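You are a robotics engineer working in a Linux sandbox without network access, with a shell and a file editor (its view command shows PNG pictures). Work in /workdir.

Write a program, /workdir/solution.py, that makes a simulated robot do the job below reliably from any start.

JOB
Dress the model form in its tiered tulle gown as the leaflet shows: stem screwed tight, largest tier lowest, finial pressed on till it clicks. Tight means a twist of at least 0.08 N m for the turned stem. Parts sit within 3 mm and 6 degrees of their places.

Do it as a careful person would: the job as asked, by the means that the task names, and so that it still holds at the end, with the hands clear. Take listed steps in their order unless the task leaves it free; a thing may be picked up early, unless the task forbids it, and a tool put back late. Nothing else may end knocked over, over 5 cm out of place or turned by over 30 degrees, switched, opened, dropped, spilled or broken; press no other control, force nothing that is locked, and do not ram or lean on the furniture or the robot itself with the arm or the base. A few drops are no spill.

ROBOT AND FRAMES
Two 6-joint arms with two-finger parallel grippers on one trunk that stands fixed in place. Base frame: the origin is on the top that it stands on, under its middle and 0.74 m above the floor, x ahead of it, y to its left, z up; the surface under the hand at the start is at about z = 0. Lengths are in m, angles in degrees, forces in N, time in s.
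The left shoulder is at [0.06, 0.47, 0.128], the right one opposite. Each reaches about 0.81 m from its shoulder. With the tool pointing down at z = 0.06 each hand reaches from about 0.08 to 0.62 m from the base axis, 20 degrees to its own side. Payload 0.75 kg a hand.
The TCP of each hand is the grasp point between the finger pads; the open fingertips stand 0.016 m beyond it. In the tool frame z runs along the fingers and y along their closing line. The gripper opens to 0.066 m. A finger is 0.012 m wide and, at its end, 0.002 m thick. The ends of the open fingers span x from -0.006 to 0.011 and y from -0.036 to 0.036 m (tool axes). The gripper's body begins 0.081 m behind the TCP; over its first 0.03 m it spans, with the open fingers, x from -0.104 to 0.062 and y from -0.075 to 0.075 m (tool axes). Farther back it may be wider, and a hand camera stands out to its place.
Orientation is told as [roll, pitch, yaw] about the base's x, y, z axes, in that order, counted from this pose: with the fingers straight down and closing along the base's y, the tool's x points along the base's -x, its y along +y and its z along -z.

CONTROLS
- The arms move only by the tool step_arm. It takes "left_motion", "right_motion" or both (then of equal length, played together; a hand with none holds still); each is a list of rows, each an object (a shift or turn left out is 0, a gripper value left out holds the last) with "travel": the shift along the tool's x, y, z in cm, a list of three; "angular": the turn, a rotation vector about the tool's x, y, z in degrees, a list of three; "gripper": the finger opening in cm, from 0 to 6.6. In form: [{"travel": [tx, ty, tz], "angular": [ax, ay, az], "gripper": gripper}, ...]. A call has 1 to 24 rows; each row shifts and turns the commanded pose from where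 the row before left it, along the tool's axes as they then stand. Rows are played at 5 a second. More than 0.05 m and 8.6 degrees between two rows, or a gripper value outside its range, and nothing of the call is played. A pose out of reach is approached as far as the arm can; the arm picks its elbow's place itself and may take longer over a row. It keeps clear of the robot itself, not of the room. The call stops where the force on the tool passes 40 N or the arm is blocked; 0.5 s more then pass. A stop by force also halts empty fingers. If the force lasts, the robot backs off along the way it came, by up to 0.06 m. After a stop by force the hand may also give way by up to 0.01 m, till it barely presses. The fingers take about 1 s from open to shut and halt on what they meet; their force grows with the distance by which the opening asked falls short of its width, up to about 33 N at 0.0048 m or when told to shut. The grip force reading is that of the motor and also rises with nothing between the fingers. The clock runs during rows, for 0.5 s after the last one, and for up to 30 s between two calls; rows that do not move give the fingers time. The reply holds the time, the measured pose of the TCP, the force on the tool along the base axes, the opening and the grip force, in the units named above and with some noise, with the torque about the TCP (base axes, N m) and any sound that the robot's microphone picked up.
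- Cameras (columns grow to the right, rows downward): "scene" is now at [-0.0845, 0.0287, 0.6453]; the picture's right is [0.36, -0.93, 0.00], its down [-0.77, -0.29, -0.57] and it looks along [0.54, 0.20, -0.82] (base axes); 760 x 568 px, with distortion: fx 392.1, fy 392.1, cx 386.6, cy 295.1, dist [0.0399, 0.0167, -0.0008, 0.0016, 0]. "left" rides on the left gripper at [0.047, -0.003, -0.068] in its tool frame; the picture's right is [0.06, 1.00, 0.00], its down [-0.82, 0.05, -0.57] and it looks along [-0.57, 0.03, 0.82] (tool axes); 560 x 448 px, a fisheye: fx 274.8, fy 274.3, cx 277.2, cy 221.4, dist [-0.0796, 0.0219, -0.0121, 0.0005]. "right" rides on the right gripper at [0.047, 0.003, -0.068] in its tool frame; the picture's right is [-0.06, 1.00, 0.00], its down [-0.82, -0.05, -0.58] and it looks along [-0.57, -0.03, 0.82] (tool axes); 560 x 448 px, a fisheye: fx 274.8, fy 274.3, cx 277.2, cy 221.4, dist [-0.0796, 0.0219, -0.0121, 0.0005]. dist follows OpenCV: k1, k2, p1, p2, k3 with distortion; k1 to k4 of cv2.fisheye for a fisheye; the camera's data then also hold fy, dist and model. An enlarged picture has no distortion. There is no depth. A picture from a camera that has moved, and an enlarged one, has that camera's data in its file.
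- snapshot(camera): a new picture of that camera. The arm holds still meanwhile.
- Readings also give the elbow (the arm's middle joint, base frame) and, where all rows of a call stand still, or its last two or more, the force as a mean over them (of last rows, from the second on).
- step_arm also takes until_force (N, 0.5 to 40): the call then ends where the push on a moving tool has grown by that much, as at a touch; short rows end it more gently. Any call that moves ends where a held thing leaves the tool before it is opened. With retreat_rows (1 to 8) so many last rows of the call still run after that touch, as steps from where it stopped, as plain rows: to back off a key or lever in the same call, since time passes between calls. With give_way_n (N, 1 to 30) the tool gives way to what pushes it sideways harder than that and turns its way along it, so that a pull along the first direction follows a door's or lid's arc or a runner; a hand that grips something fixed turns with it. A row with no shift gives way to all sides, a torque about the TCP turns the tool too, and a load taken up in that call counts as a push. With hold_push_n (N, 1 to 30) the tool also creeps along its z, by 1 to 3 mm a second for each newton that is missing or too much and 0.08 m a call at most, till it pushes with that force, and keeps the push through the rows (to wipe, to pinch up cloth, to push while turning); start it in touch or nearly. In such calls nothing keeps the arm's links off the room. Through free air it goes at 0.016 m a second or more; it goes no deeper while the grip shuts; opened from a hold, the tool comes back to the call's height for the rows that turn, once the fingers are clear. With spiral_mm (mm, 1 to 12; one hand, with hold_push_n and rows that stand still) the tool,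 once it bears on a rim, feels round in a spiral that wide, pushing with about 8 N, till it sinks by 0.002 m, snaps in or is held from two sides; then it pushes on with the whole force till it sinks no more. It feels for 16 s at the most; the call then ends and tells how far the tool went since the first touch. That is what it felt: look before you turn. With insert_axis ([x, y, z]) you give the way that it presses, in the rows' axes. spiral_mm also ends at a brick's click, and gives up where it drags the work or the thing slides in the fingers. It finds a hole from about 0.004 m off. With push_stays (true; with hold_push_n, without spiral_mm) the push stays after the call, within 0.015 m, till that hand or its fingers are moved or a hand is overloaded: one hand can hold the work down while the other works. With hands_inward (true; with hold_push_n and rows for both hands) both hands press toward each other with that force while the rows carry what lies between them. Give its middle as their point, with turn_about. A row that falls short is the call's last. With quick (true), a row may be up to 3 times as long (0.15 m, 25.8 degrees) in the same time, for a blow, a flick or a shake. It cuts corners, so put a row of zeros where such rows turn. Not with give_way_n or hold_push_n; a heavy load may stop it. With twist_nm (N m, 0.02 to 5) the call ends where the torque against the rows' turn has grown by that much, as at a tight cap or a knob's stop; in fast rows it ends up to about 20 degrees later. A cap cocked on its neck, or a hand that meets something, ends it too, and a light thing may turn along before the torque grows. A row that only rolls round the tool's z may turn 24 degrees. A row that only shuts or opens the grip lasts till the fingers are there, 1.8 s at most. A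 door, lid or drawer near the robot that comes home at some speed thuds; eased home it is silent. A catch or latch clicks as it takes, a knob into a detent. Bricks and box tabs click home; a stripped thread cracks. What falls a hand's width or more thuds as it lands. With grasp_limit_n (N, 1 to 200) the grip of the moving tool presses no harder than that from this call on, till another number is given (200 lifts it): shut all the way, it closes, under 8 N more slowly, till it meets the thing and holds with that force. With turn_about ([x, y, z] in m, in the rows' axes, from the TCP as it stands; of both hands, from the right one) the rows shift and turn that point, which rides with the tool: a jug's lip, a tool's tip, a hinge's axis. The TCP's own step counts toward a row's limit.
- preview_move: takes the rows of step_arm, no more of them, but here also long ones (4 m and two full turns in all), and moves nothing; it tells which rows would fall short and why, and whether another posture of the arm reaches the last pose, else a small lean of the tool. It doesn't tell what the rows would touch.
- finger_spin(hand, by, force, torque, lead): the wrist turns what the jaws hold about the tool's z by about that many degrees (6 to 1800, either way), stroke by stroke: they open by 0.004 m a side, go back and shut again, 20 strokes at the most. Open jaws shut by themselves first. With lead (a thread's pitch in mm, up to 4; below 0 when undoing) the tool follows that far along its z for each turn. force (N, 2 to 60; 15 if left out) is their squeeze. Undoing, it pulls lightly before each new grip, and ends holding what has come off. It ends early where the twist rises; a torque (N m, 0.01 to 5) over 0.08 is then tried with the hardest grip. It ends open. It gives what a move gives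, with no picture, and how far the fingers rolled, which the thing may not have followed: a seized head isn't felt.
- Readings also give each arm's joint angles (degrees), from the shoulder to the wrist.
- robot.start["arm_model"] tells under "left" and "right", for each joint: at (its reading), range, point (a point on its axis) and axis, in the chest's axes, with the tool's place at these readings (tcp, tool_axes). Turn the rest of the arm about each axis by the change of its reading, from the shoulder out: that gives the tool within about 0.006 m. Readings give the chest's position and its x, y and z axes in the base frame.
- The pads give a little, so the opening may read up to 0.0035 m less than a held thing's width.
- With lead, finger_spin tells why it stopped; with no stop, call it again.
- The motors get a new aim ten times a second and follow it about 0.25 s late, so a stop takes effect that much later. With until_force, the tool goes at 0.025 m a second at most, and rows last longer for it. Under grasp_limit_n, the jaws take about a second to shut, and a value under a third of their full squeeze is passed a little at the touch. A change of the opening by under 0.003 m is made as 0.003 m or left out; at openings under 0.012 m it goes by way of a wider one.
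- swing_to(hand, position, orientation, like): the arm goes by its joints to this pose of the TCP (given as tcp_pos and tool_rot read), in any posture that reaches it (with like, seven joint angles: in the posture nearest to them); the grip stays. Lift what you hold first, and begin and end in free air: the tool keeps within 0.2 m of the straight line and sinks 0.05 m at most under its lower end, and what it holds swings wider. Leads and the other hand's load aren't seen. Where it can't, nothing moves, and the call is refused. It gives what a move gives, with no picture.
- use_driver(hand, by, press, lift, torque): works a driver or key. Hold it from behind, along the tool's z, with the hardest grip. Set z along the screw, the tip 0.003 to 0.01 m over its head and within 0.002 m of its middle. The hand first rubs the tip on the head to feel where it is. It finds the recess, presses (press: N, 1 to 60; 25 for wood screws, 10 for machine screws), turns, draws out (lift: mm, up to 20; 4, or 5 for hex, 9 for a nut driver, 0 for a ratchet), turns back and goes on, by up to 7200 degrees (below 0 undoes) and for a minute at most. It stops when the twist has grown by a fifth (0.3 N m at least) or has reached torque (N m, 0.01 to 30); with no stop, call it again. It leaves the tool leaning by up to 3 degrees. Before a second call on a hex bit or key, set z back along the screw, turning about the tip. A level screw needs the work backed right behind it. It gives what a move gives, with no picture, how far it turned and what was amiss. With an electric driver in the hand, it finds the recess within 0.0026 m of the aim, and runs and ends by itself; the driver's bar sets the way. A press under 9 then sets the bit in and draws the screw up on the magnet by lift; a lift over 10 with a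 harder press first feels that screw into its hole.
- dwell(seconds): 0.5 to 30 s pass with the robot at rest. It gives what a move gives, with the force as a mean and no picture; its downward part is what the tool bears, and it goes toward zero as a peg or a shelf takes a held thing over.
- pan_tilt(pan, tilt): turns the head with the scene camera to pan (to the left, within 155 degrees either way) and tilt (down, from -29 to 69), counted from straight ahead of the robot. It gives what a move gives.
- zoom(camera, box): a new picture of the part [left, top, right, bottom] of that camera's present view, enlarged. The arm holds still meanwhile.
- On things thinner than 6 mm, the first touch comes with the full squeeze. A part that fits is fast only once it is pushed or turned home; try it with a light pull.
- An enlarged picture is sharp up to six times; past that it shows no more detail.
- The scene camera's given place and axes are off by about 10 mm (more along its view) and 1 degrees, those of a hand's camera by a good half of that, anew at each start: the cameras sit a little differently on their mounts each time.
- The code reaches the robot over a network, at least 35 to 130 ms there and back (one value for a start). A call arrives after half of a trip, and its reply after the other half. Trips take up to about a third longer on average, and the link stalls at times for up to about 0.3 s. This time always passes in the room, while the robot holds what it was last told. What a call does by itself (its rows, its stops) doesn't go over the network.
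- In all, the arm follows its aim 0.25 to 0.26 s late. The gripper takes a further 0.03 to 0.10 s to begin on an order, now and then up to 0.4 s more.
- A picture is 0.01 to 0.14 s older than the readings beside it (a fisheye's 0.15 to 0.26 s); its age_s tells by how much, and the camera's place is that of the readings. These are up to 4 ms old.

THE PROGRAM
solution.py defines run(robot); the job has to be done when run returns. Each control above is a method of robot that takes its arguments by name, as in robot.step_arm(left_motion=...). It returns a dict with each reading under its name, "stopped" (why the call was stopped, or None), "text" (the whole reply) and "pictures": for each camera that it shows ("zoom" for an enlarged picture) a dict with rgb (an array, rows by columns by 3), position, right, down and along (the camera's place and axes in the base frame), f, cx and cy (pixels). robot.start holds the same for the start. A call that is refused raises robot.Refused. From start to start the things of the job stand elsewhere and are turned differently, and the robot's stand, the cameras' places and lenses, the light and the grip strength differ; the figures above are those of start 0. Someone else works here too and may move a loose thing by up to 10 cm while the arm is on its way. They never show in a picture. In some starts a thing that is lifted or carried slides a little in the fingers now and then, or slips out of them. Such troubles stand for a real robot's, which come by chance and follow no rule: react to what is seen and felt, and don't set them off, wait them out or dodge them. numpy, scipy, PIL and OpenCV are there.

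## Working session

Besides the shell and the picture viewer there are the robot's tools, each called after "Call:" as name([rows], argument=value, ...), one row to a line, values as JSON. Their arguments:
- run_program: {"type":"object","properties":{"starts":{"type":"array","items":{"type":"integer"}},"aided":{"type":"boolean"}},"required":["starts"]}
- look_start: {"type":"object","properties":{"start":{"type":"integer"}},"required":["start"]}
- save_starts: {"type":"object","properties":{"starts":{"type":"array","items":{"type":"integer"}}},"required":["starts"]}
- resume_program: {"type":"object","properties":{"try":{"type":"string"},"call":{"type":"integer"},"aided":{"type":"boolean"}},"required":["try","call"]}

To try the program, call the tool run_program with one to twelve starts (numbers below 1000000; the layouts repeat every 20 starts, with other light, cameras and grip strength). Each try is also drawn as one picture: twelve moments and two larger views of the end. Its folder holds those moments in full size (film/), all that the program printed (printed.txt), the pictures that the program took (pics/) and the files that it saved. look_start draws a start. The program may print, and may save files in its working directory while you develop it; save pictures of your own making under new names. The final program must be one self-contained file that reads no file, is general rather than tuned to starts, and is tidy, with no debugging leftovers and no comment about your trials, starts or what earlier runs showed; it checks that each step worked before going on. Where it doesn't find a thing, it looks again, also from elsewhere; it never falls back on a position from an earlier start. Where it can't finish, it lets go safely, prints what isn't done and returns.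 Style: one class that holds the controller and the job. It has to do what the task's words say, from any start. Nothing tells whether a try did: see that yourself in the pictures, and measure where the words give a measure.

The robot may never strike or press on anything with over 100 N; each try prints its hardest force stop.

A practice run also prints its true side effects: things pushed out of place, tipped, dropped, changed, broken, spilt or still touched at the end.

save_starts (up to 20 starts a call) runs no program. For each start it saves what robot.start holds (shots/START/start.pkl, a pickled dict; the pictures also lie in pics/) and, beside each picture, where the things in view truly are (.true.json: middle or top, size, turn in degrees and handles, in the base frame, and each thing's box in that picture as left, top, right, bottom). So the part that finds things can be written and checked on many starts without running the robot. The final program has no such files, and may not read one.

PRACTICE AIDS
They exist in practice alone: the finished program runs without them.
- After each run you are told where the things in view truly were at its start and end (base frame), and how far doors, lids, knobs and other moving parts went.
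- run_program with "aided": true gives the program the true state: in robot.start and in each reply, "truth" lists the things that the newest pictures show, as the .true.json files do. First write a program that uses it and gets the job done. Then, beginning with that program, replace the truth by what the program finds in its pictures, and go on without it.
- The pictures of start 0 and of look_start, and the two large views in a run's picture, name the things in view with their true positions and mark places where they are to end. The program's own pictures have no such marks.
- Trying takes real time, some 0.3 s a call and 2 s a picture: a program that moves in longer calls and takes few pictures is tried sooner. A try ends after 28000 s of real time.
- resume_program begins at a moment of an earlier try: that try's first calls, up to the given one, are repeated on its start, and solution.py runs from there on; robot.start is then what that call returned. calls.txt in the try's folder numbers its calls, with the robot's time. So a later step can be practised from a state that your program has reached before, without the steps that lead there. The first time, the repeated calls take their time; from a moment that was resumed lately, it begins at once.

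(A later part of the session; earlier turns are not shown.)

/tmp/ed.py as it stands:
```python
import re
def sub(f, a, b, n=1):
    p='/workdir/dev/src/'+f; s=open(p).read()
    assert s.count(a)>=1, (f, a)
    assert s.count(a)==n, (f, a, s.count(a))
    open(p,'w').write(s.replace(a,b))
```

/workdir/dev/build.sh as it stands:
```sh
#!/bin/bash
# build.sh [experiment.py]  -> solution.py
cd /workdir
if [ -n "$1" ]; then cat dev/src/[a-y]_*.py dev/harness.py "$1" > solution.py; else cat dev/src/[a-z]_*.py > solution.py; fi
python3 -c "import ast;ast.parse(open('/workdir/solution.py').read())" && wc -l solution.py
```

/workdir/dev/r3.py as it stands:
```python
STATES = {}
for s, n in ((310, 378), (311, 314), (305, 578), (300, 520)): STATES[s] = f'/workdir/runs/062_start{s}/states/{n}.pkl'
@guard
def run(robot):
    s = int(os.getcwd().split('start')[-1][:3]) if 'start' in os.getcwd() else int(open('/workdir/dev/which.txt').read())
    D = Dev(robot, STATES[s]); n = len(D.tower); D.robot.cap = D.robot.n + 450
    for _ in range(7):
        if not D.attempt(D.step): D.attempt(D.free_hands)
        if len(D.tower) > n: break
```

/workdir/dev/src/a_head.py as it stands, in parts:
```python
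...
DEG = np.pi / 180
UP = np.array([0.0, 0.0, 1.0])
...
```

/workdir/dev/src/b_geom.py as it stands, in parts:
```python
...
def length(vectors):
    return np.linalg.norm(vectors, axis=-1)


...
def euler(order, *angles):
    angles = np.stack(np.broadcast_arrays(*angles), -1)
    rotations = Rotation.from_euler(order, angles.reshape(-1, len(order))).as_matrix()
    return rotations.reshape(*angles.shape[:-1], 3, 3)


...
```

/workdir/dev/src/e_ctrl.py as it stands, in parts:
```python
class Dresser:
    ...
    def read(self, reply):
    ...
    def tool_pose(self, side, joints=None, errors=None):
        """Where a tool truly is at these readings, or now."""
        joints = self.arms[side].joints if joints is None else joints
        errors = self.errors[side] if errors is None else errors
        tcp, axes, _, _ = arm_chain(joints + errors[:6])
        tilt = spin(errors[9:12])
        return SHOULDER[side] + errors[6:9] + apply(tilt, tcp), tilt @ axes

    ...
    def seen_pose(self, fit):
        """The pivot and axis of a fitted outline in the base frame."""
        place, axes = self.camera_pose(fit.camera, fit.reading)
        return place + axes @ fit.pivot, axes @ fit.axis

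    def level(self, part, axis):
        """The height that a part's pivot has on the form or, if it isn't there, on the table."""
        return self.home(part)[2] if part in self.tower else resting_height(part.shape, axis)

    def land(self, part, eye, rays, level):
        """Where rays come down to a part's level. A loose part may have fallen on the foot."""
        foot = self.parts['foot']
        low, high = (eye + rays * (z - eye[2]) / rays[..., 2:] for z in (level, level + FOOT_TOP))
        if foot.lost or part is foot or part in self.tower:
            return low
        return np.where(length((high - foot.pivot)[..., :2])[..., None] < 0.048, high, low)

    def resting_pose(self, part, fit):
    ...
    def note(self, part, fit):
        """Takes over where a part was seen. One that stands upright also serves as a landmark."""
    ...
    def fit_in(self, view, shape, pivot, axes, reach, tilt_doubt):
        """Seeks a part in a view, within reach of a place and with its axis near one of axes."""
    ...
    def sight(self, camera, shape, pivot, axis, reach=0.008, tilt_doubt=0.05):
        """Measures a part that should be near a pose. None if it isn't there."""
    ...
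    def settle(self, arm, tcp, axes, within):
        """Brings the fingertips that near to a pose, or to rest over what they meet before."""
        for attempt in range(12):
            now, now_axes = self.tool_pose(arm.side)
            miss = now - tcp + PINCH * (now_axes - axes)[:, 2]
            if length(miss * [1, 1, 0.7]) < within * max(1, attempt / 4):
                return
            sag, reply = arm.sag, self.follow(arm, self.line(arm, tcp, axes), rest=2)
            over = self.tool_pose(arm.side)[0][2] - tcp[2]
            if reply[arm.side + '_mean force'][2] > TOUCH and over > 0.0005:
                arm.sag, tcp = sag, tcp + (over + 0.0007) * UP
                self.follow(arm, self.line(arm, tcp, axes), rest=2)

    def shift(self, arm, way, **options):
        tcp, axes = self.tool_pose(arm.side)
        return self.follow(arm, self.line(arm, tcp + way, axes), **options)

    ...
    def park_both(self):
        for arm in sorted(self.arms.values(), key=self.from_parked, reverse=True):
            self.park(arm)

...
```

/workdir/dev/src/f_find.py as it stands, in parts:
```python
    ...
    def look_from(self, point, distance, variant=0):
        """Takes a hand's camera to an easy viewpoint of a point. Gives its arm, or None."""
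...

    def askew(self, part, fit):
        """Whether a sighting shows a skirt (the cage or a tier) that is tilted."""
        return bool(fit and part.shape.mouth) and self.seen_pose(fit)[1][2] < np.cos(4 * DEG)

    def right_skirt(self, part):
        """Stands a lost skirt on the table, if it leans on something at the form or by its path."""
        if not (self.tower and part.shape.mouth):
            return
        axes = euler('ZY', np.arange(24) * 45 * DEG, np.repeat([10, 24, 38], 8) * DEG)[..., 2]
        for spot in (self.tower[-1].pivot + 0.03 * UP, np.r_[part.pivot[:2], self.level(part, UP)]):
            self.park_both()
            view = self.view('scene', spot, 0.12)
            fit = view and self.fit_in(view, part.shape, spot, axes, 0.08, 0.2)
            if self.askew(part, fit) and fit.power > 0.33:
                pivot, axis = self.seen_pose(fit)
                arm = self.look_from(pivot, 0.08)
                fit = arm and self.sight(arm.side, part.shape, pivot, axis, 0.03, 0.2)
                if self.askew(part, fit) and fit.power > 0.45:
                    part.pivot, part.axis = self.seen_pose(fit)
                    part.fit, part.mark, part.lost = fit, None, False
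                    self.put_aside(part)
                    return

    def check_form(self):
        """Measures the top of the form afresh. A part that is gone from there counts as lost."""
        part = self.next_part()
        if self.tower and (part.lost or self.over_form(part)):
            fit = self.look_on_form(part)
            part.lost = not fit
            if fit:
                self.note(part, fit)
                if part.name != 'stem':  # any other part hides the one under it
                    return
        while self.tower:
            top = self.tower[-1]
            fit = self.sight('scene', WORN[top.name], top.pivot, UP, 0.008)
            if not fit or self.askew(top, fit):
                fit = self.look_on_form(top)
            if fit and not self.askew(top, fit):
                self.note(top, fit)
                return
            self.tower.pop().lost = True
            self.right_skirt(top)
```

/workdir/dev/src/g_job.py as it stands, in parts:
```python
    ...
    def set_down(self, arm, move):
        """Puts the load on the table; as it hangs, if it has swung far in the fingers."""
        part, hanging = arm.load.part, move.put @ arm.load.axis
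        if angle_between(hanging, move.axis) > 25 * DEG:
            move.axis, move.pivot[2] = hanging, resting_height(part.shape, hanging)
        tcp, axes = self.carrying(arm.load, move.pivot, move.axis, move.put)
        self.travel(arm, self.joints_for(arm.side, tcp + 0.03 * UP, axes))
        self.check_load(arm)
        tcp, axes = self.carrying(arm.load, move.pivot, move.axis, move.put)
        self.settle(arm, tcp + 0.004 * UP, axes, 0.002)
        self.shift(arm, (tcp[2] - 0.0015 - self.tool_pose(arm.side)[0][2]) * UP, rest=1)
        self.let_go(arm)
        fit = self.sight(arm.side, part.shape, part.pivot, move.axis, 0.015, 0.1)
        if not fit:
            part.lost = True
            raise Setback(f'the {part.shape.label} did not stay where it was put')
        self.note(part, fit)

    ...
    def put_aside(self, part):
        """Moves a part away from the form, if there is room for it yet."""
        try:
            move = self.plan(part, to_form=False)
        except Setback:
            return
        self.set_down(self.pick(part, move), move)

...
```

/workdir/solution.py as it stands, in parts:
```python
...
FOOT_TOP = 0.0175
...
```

```bash
cd /workdir; cut -c1-170 runs/065_start305/dev.log | head -70
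```

```text
[579 t=418] CHECKPOINT large
[580 t=418]   fit scene large r80 pw 0.54 at [ 85.1 224.8 109.5] mv [  0.1  -2.  -24.4] tilt 5.4 dt 4.6
[582 t=422]   fit left large r30 pw 0.65 at [ 86.3 226.5 105.2] mv [ 1.2  1.7 -4.3] tilt 5.3 dt 0.8
[583 t=422]   fit left large r5 pw 0.65 at [ 86.3 226.5 105.2] mv [ 0.  -0.   0.1] tilt 5.6 dt 0.2
[585 t=422] MOVE large left from [ 86. 226. 105.] to [365. 450.  78.] lean 5.0 10.0  
[587 t=426]   fit left large r15 pw 0.64 at [ 86.  226.8 105.3] mv [-0.3  0.3  0. ] tilt 5.4 dt 0.2
[592 t=431]   fit left large r8 pw 0.68 at [ 86.1 229.6 128.4] mv [0.4 0.4 0.2] tilt 5.2 dt 0.3
[592 t=431] picked load [ 0.6  0.4 14.1] F [-0.36 -0.51 -2.62] w 30.7 ff 21.0
[594 t=436]   fit left large r8 pw 0.63 at [367.9 450.3 109.3] mv [ 0.8 -0.  -0.5] tilt 0.7 dt 0.4
[596 t=438]    settle 2.0 z 74.6 3.6,0.7,11.8:29 -1.5,0.7,11.7:1
   [597] step_arm NOTE stopped in row 2 (left hand): the force on the tool passed its limit at 48 N (the readings are from after the stop); the commanded pose is now the 
[597 t=439] PRINT Setback: the left arm stopped: stopped in row 2 (left hand): the force on the tool passed its limit at 48 N (the readings are from after the stop); the 
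[601 t=441] MOVE large left from [ 86. 227. 105.] to [215. -45.  78.] lean 5.0 10.0  
[604 t=448]   fit left large r8 pw 0.65 at [212.2 -43.9 102.9] mv [-0.8  2.4 -0.8] tilt 1.3 dt 0.9
[607 t=451]    settle 2.0 z 75.4 -2.2,-1.5,15.9:19 -2.2,-0.8,16.2:-0 0.3,0.1,16.4:-1
[611 t=455]   fit left large r15 pw 0.61 at [216.3 -47.5  98.5] mv [-0.6 -0.3  1. ] tilt 0.2 dt 0.2
[613 t=461] CHECKPOINT large
[614 t=461]   fit scene largest r8 pw 0.45 at [ 83.4 223.8  88.2] mv [ -1.5  -2.9 -15.6] tilt 0.7 dt 0.7
[616 t=461]   fit scene ruff r4 pw 0.39 at [254.7 179.    5.6] mv [ 4.9 -3.3 -1.4] tilt 1.6 dt 1.6
[617 t=461]   fit scene choker r4 pw 0.54 at [336.1  -8.1   4.3] mv [-0.2  0.1  0.3] tilt 0.1 dt 0.1
[618 t=461] MOVE large left from [216. -48.  99.] FORM [ 79. 218. 126.] lean 10.0 10.0  
[620 t=466]   fit left largest r12 pw 0.21 at [ 84.4 222.5  90.9] mv [  5.4   4.1 -13. ] tilt 1.5 dt 1.5
[623 t=473]   fit left large r15 pw 0.60 at [216.1 -47.6  98. ] mv [-0.1 -0.1 -0.6] tilt 0.1 dt 0.0
[629 t=480]    settle 0.8 z 90.8 0.1,0.5,-2.0:1 0.2,1.6,-2.8:-0 -2.6,-0.9,-0.9:-1 0.5,-1.5,1.6:0 0.8,0.0,0.6:0
[632 t=483]   fit left large r8 pw 0.64 at [217.8 -46.  123.5] mv [1.2 0.7 0.9] tilt 0.5 dt 0.4
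[632 t=483] picked load [-0.3  0.2 15.3] F [-0.14  0.48 -2.17] w 30.5 ff 20.7
[634 t=489]   fit left large r8 pw 0.60 at [ 80.7 216.8 220.9] mv [ 0.2  0.3 -7.4] tilt 0.3 dt 0.2
[646 t=502] LOWER large left None -0.2,-0.0,65.2:1.1 -1.2,0.2,39.8:1.4 0.6,-0.1,25.6:1.6 -0.8,0.1,18.0:1.2 0.4,0.6,15.1:1.6 -0.7,-0.5,12.2:1.3 -0.1,-0.0,9.2:2.0 0.5,-0.1,
[647 t=504] PRINT Setback: the large tier does not go onto the largest tier
[649 t=505] MOVE large left from [216. -48.  98.] to [215. -45.  78.] lean 10.0 10.0  
[652 t=512]   fit left large r8 pw 0.60 at [216.3 -46.8 107.7] mv [ 0.2 -0.2  0.2] tilt 0.1 dt 0.1
[654 t=514]    settle 2.0 z 82.2 1.1,-1.6,15.8:18 -1.2,1.2,16.1:-0
[658 t=518]   fit left large r15 pw 0.60 at [214.3 -46.6  98.6] mv [-0.5  0.6  1.8] tilt 0.1 dt 0.1
[660 t=524] CHECKPOINT large
[661 t=524]   fit scene largest r8 pw 0.47 at [ 83.2 223.6  89. ] mv [  4.2   5.2 -14.8] tilt 0.7 dt 0.7
[663 t=524]   fit scene ruff r4 pw 0.41 at [247.  182.7   7.3] mv [-2.8  0.5  0.3] tilt 1.5 dt 1.5
[664 t=524]   fit scene choker r4 pw 0.54 at [336.   -8.2   4.3] mv [-0.2  0.1  0.3] tilt 0.1 dt 0.1
[665 t=524] MOVE large left from [214. -47.  99.] FORM [ 79. 218. 126.] lean 10.0 10.0  
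[667 t=528]   fit left largest r12 pw 0.25 at [ 83.7 227.8  89. ] mv [  4.6   9.3 -14.7] tilt 2.9 dt 2.9
[669 t=533]   fit left large r15 pw 0.59 at [214.1 -46.6  98.5] mv [-0.2  0.  -0.2] tilt 0.1 dt 0.0
[676 t=541]    settle 0.8 z 91.3 0.2,0.7,-2.2:2 -0.4,1.1,-2.1:-1 0.3,-0.1,-1.6:-1 -0.2,-0.5,2.6:-1 -0.8,0.9,-0.7:-0 0.1,-0.6,0.1:0
[679 t=544]   fit left large r8 pw 0.62 at [214.8 -45.8 124.1] mv [ 0.5 -1.1  0.1] tilt 0.3 dt 0.3
[679 t=544] picked load [ 0.2  0.5 14.8] F [ 0.07  0.46 -2.26] w 30.5 ff 20.2
[681 t=549]   fit left large r8 pw 0.68 at [ 78.4 217.4 222.6] mv [-0.2  0.1 -3.6] tilt 1.3 dt 1.3
[693 t=563] LOWER large left None 0.0,0.3,66.8:0.9 -0.3,-0.8,40.8:1.1 1.1,0.8,25.8:1.7 -0.1,-0.5,19.5:1.8 -0.1,-0.6,15.6:1.4 0.1,0.4,11.9:1.3 0.1,-0.2,9.3:1.6 -0.3,-0.2,7
[694 t=564] PRINT Setback: the large tier does not go onto the largest tier
[696 t=566] MOVE large left from [214. -47.  98.] to [215. -45.  78.] lean 10.0 10.0  
   [697] step_arm NOTE heard: thud | stopped in row 17 (left hand): the held thing left the tool; the commanded pose is now the measured one
[697 t=570] PRINT Setback: the left arm stopped: stopped in row 17 (left hand): the held thing left the tool; the commanded pose is now the measured one
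[698 t=571] CHECKPOINT large
[700 t=576]   fit scene largest r8 pw 0.47 at [ 83.1 223.5  89.4] mv [  4.    5.  -14.4] tilt 0.7 dt 0.7
[702 t=576]   fit scene large r4 pw 0.23 at [220.  -50.2  96. ] mv [ 5.8 -3.6 -2.5] tilt 0.5 dt 0.6
[703 t=576]   fit scene ruff r4 pw 0.40 at [254.8 179.1   5.2] mv [ 5.1 -3.2 -1.8] tilt 1.8 dt 1.8
[704 t=576]   fit scene choker r4 pw 0.54 at [336.7  -8.4   3.4] mv [ 0.4  0.  -0.6] tilt 0.4 dt 0.4
[710 t=576]   guesses large 0 [(120, [228.0, 196.0, 78.0]), (63, [250.0, -29.0, 78.0])]
[711 t=576]   fit scene large r4 pw 0.56 at [226.7 195.8  79.9] mv [-1.2 -0.6  1.9] tilt 0.2 dt 0.2
[712 t=576] MOVE large left from [228. 196.  78.] FORM [ 79. 218. 126.] lean 10.0 10.0  
[715 t=585]   fit left largest r12 pw 0.21 at [ 82.4 223.3  94.4] mv [ 3.3  4.7 -9.1] tilt 7.2 dt 7.2
[717 t=590]   fit left large r15 pw 0.60 at [227.3 196.8  78.1] mv [-0.3  0.5  0.1] tilt 0.5 dt 0.5
[723 t=597]   fit left large r8 pw 0.64 at [227.5 199.2 101.9] mv [0.4 0.6 0.3] tilt 0.3 dt 0.5
[723 t=597] picked load [-0.1  0.2 12.9] F [-0.27  0.19 -2.84] w 30.5 ff 20.7
[725 t=602]   fit left large r8 pw 0.67 at [ 79.8 218.2 226.1] mv [ 0.1  0.8 -0. ] tilt 0.8 dt 0.0
[737 t=616] LOWER large left None -0.4,0.4,71.1:1.3 0.3,-0.1,41.5:1.1 0.6,-0.2,26.5:1.5 -0.4,-0.3,19.6:1.5 0.1,-0.1,15.0:1.2 -0.9,-0.2,12.0:1.4 -1.1,-0.2,10.0:1.4 -0.4,-0
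[738 t=617] PRINT Setback: the large tier does not go onto the largest tier
[741 t=619] MOVE large left from [228. 196.  78.] to [215. -45.  78.] lean 10.0 10.0  
[744 t=627]   fit left large r8 pw 0.67 at [218.8 -47.3 128.7] mv [ 0.1 -0.3 -0. ] tilt 11.7 dt 13.0
   [745] step_arm NOTE stopped in row 3 (left hand): the force on the tool passed its limit at 53 N (the readings are from after the stop); the commanded pose is now the 
[745 t=628] PRINT Setback: the left arm stopped: stopped in row 3 (left hand): the force on the tool passed its limit at 53 N (the readings are from after the stop); the 
[746 t=629] CHECKPOINT large
[748 t=634]   fit scene largest r8 pw 0.46 at [ 83.  223.4  89.7] mv [  3.9   4.9 -13.9] tilt 0.7 dt 0.7
```

```bash
cd /workdir; python3 - <<'E'
import glob,re,numpy as np,collections
D=collections.defaultdict(list)
for f in glob.glob('/workdir/runs/04[5-9]_*/dev.log')+glob.glob('/workdir/runs/05*_*/dev.log'):
    for m in re.finditer(r'fit scene (\w+) r8 pw ([\d.]+) at \[.*?\] mv \[(.*?)\] tilt ([\d.]+)',open(f).read()):
        if float(m[2])>0.33: D[m[1]].append([np.linalg.norm(np.array(m[3].split(),float)),float(m[4])])
for k,v in D.items(): v=np.array(v); print(k,len(v),np.percentile(v[:,0],[50,95,100]).round(1),np.percentile(v[:,1],[50,95,100]).round(1))
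E
```

```text
foot 86 [1.1 2.6 6. ] [0.7 1.  1.2]
stem 77 [ 8.  10.1 10.9] [0.5 0.7 0.8]
cage 89 [1.4 7.  8. ] [0.4 2.2 3. ]
largest 73 [2.  3.4 3.7] [0.3 0.4 0.5]
large 74 [1.9 2.8 3.1] [0.3 0.4 0.9]
medium 75 [1.  2.2 2.5] [0.2 0.5 0.9]
small 76 [1.1 2.  2.8] [0.1 0.3 0.4]
sash 85 [1.3 2.4 2.6] [1.2 1.3 1.3]
bodice 110 [3.1 6.1 7.8] [1.6 2.2 2.7]
ruff 74 [ 6.   9.2 10.2] [2.  3.1 4. ]
choker 162 [ 3.6  9.6 14.7] [1.1 3.  5. ]
```

```bash
cd /workdir; python3 - <<'E'
exec(open('/tmp/ed.py').read())
s=open('/workdir/dev/src/f_find.py').read()
i=s.index('    def right_skirt'); j=s.index('    def check_form')
s=s[:i]+'''    def right_skirt(self, part):
        """Stands a lost skirt on the table again, if it hangs on the form or leans where it fell."""
        if not (self.tower and part.shape.mouth):
            return
        top = self.tower[-1].pivot
        axes = euler('ZY', np.arange(24) * 45 * DEG, np.repeat([10, 24, 38], 8) * DEG)[..., 2]
        for spot in (top + 0.03 * UP, np.r_[part.pivot[:2], self.level(part, UP)]):
            self.park_both()
            view = self.view('scene', spot, 0.12)
            fit = view and self.fit_in(view, part.shape, spot, axes, 0.08, 0.2)
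            if not self.askew(part, fit) or fit.power < 0.33:
                continue
            pivot, axis = self.seen_pose(fit)
            arm = self.look_from(pivot, 0.08)
            fit = arm and self.sight(arm.side, part.shape, pivot, axis, 0.03, 0.2)
            if self.askew(part, fit) and fit.power > 0.45 and self.miss(fit, top) > 0.012:
                self.note(part, fit)
                self.put_aside(part)
                return

'''+s[j:]
s=s.replace('''    def askew(self, part, fit):''','''    def miss(self, fit, place):
        return length(self.seen_pose(fit)[0] - place)

    def askew(self, part, fit):''')
open('/workdir/dev/src/f_find.py','w').write(s)
sub('f_find.py','''            if not fit or self.askew(top, fit):
''','''            if not fit or self.askew(top, fit) or self.miss(fit, top.pivot) > 0.012:
''')
sub('g_job.py','''        self.shift(arm, (tcp[2] - 0.0015 - self.tool_pose(arm.side)[0][2]) * UP, rest=1)
''','''        over = self.tool_pose(arm.side)[0][2] - tcp[2]
        if over < 0.01:  # any higher, it has met something
            self.shift(arm, -(over + 0.0015) * UP, rest=1)
''')
E
dev/build.sh dev/r3.py; awk 'length>100{print FILENAME": "FNR}' dev/src/*.py
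```

```text
1966 solution.py
dev/src/f_find.py: 161
```

Call:
resume_program(try="062_start305", call=578)

```text
start 305: the program ran to its end; ended at 573 s after 133 calls; force stops 0; side effects: none; picture: runs/066_start305/film.png
truly, at the start (base frame, m): model form foot middle [0.079, 0.225, 0.017], turned -90.0 degrees; hoop cage middle [0.192, -0.08, 0.038], turned -75.0 degrees; largest tulle tier middle [0.38, 0.464, 0.056], turned -88.0 degrees; large tulle tier middle [0.411, 0.279, 0.046], turned 89.0 degrees; medium tulle tier middle [0.464, -0.151, 0.04], turned 177.0 degrees; small tulle tier middle [0.439, 0.001, 0.033], turned 100.0 degrees; satin sash middle [0.389, 0.124, 0.014], turned 155.0 degrees; model bodice middle [0.223, 0.093, 0.04], turned -15.0 degrees; neck ruff middle [0.244, 0.179, 0.006], turned -29.0 degrees; pearl choker middle [0.328, -0.012, 0.004], turned -69.0 degrees; turned stem middle [0.179, 0.271, 0.014], turned -128.0 degrees; neck finial middle [0.305, 0.091, 0.01], turned 175.0 degrees; feed block middle [0.445, -0.5, 0.027], turned -90.0 degrees; rubber buffer middle [0.295, -0.418, 0.007], turned -90.0 degrees; thumb nut middle [0.445, -0.595, 0.008], turned 90.0 degrees; fluter yoke middle [0.39, -0.325, 0.014], turned -90.0 degrees
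truly, at the end (base frame, m): largest tulle tier middle [0.08, 0.224, 0.062], turned 143.0 degrees; large tulle tier middle [0.079, 0.224, 0.094], turned 29.0 degrees; medium tulle tier middle [0.464, -0.151, 0.04], turned 177.0 degrees; small tulle tier middle [0.439, 0.001, 0.033], turned 100.0 degrees; satin sash middle [0.389, 0.124, 0.014], turned 155.0 degrees; model bodice middle [0.223, 0.093, 0.04], turned -15.0 degrees; neck ruff middle [0.244, 0.179, 0.006], turned -29.0 degrees; pearl choker middle [0.328, -0.012, 0.004], turned -69.0 degrees; neck finial middle [0.305, 0.091, 0.01], turned 175.0 degrees; rubber buffer middle [0.295, -0.418, 0.007], turned -90.0 degrees; half bearing middle [0.22, -0.418, 0.008], turned -90.0 degrees; feed block middle [0.445, -0.5, 0.027], turned -90.0 degrees; rubber buffer middle [0.295, -0.362, 0.007], turned -90.0 degrees; half bearing middle [0.22, -0.362, 0.008], turned -90.0 degrees; double bearing middle [0.295, -0.306, 0.015], turned -90.0 degrees; fluter yoke middle [0.39, -0.325, 0.014], turned -90.0 degrees
```

```bash
cd /workdir; grep -v picked runs/066_start305/dev.log | cut -c1-130 | head -70
```

```text
[579 t=418] CHECKPOINT large
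[580 t=418]   fit scene large r80 pw 0.53 at [ 85.  224.8 109.6] mv [  0.1  -2.  -24.3] tilt 5.4 dt 4.6
[582 t=422]   fit left large r30 pw 0.65 at [ 86.2 226.5 105.2] mv [ 1.2  1.8 -4.4] tilt 5.4 dt 0.8
[583 t=422]   fit left large r5 pw 0.64 at [ 86.3 226.5 105.3] mv [ 0.  -0.   0.1] tilt 5.5 dt 0.2
[585 t=426]   fit scene large r80 pw 0.55 at [222.4 193.9  86.7] mv [ 74.9 -15.5   8.7] tilt 0.8 dt 9.3
[587 t=430]   fit left large r20 pw 0.64 at [ 86.1 226.7 105.6] mv [  1.2  -0.  -20.4] tilt 5.3 dt 5.3
[589 t=432]   fit left large r20 pw 0.61 at [ 85.9 226.5 105.6] mv [  1.   -0.3 -20.4] tilt 5.3 dt 5.3
[590 t=432]   fit scene largest r8 pw 0.57 at [ 86.1 226.3 105.1] mv [ 1.2 -0.5  1.3] tilt 5.2 dt 5.2
[592 t=434]   fit left largest r20 pw 0.64 at [ 86.3 226.5 105. ] mv [ 1.4 -0.3  1. ] tilt 5.6 dt 5.6
[594 t=437]   fit scene largest r80 pw 0.53 at [ 86.1 226.2 105.7] mv [ 1.2 -0.3 -4. ] tilt 5.4 dt 4.6
[596 t=441]   fit left largest r30 pw 0.64 at [ 86.1 226.6 105. ] mv [-0.   0.4 -0.6] tilt 5.3 dt 0.3
[597 t=441]   fit left largest r5 pw 0.64 at [ 86.1 226.6 105. ] mv [ 0.  -0.1 -0. ] tilt 5.5 dt 0.2
[600 t=441] MOVE largest left from [ 86. 227. 105.] to [365. 450.  98.] lean 5.0 10.0  
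[602 t=445]   fit left largest r15 pw 0.64 at [ 86.3 226.8 105. ] mv [0.2 0.2 0. ] tilt 5.4 dt 0.2
[608 t=452]    settle 0.8 z 98.0 -1.3,-0.4,0.6:2 -0.1,0.4,-2.1:1 -0.0,1.1,-0.9:-1 0.2,0.9,-0.4:-2 0.2,0.5,0.0:-1
[611 t=455]   fit left largest r8 pw 0.66 at [ 87.1 227.6 130. ] mv [0.7 0.6 0.7] tilt 5.7 dt 0.3
[613 t=459]   fit left largest r8 pw 0.63 at [366.5 449.5 128.6] mv [ 0.3 -0.1 -0.1] tilt 0.5 dt 0.2
[618 t=465]   fit left largest r15 pw 0.57 at [366.4 449.9  97.8] mv [-0.  -0.1 -0.1] tilt 0.2 dt 0.2
[619 t=465]   fit scene cage r8 pw 0.55 at [ 85.1 226.9  79. ] mv [ 0.2  0.4 -0.6] tilt 0.5 dt 0.5
[622 t=467]   fit scene ruff r4 pw 0.42 at [247.7 183.3   5.6] mv [-2.1  0.9 -1.4] tilt 1.0 dt 1.0
[623 t=467]   fit scene choker r4 pw 0.53 at [336.   -8.    4.4] mv [-0.3  0.1  0.4] tilt 0.3 dt 0.3
[629 t=467]   guesses large 0 [(114, [227.0, 196.0, 78.0]), (19, [423.0, 7.0, 78.0])]
[630 t=467]   fit scene large r4 pw 0.56 at [226.5 195.9  79.6] mv [-1.  -0.5  1.6] tilt 0.3 dt 0.3
[632 t=467] MOVE large left from [227. 196.  78.] to [215. -45.  78.] lean 10.0 10.0  
[634 t=473]   fit left large r15 pw 0.58 at [227.1 196.6  77.8] mv [-0.2  0.3 -0.3] tilt 0.2 dt 0.2
[639 t=478]   fit left large r8 pw 0.60 at [225.3 198.2 100.4] mv [-0.4  0.8  0.3] tilt 0.2 dt 0.4
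[641 t=483]   fit left large r8 pw 0.61 at [213.5 -47.5 106.5] mv [-0.1 -0.1  0. ] tilt 0.3 dt 0.1
[647 t=489]   fit left large r15 pw 0.60 at [215.3 -46.1  78.5] mv [-0.2 -0.6 -0.2] tilt 0.2 dt 0.2
[649 t=489] MOVE largest left from [366. 450.  98.] FORM [ 85. 226. 104.] lean 20.0 20.0  
[652 t=496]   fit left cage r12 pw 0.58 at [ 85.3 226.   79. ] mv [ 0.4 -0.5 -0.7] tilt 0.3 dt 0.3
[654 t=500]   fit left largest r15 pw 0.60 at [366.2 449.8  97.7] mv [-0.4 -0.1 -0.3] tilt 0.1 dt 0.1
[659 t=505]   fit left largest r8 pw 0.62 at [365.1 451.6 119.8] mv [0.2 1.1 0.1] tilt 0.5 dt 0.5
[661 t=509]   fit left largest r8 pw 0.64 at [ 85.2 227.8 225.8] mv [-0.6  0.6 -0. ] tilt 0.5 dt 0.1
[672 t=522] LOWER largest left -0.1 0.7,-0.4,92.9:1.2 -0.1,-0.8,63.3:1.6 0.1,-0.2,36.3:1.3 -0.6,0.8,24.4:1.8 0.2,-0.4,18.3:1.7 -0.
[675 t=525]   fit left largest r10 pw 0.64 at [ 85.7 226.3 104.1] mv [0.4 0.1 0.1] tilt 0.1 dt 0.1
[675 t=525] DONE largest [ 85.7 226.2 104. ] None
[676 t=526] CHECKPOINT large
[678 t=530]   fit scene largest r8 pw 0.56 at [ 85.5 226.  104.2] mv [-0.1 -0.2  0.2] tilt 0.2 dt 0.2
[680 t=530]   fit scene choker r4 pw 0.52 at [336.4  -8.1   3.9] mv [ 0.   0.  -0.1] tilt 0.3 dt 0.3
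[681 t=530] MOVE large left from [215. -46.  78.] FORM [ 86. 226. 126.] lean 10.0 10.0  
[683 t=535]   fit left largest r12 pw 0.62 at [ 85.3 226.4 103.9] mv [-0.3  0.2 -0.1] tilt 0.3 dt 0.3
[686 t=542]   fit left large r15 pw 0.59 at [215.4 -45.9  78. ] mv [-0.   0.4 -0. ] tilt 0.2 dt 0.2
[691 t=548]    settle 0.8 z 70.8 0.3,-1.1,8.1:1 0.4,1.2,-2.3:1 -0.3,0.3,-1.9:-0 0.2,0.3,-0.6:-2
[694 t=550]   fit left large r8 pw 0.64 at [217.1 -46.2 108. ] mv [0.7 0.7 0.9] tilt 0.8 dt 0.4
[697 t=557]   fit left large r8 pw 0.64 at [ 87.4 227.2 226.7] mv [-0.2  0.7  0.1] tilt 0.2 dt 0.2
[708 t=569] LOWER large left -0.5 0.6,-1.3,71.0:1.0 -0.4,-0.4,42.6:1.5 -0.6,0.2,27.5:1.3 -0.9,-0.4,20.1:1.5 0.8,0.5,16.1:1.7 -0.3,
[711 t=573]   fit left large r10 pw 0.60 at [ 84.7 225.8 125.9] mv [-0.6 -0.7 -0.1] tilt 0.2 dt 0.2
[711 t=573] DONE large [ 84.7 225.8 126. ] None
```

```bash
cd /workdir; python3 - <<'E'
exec(open('/tmp/ed.py').read())
sub('f_find.py','"""Stands a lost skirt on the table again, if it hangs on the form or leans where it fell."""','"""Stands a lost skirt on the table, if it hangs on the form or leans where it fell."""')
sub('e_ctrl.py','''        foot = self.parts['foot']
        low, high = (eye + rays * (z - eye[2]) / rays[..., 2:] for z in (level, level + FOOT_TOP))
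        if foot.lost or part is foot or part in self.tower:
            return low
        return np.where(length((high - foot.pivot)[..., :2])[..., None] < 0.048, high, low)
''','''        low, high = (eye + rays * (z - eye[2]) / rays[..., 2:] for z in (level, level + FOOT_TOP))
        if not self.tower or part in self.tower:
            return low
        return np.where(length((high - self.tower[0].pivot)[..., :2])[..., None] < 0.048, high, low)
''')
E
awk 'length>100{print FILENAME": "FNR}' dev/src/*.py; diff -r dev/src_bak9 dev/src | grep -E '^[<>]' | wc -l; dev/build.sh; cp solution.py dev/final_v2.py; cp -r dev/src dev/src_bak11; python3 -m pyflakes solution.py 2>&1 | head; grep -n "def " solution.py | wc -l; sed -n '/^def lightness_agrees/,/^class Dresser/p' solution.py
```

```text
105
1809 solution.py
python3.13: No module named pyflakes
143
def lightness_agrees(view, shape, fit):
    """Whether a fitted part is as dark or as pale as it should be, if its shape has probes."""
    tones = []
    for ring in getattr(shape, 'probes', ()):
        points = fit.pivot + ring_points(shape, [ring], fit.axis, 24)
        spots = pixels(view, points[length(points).argsort()[:12]]).astype('f4')
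        tones.append(np.median(cv2.remap(view.tone, spots[None], None, cv2.INTER_LINEAR)))
    return not tones or (tones[0] < tones[1] - 0.55) == ('black' in shape.colours)


class Dresser:
```

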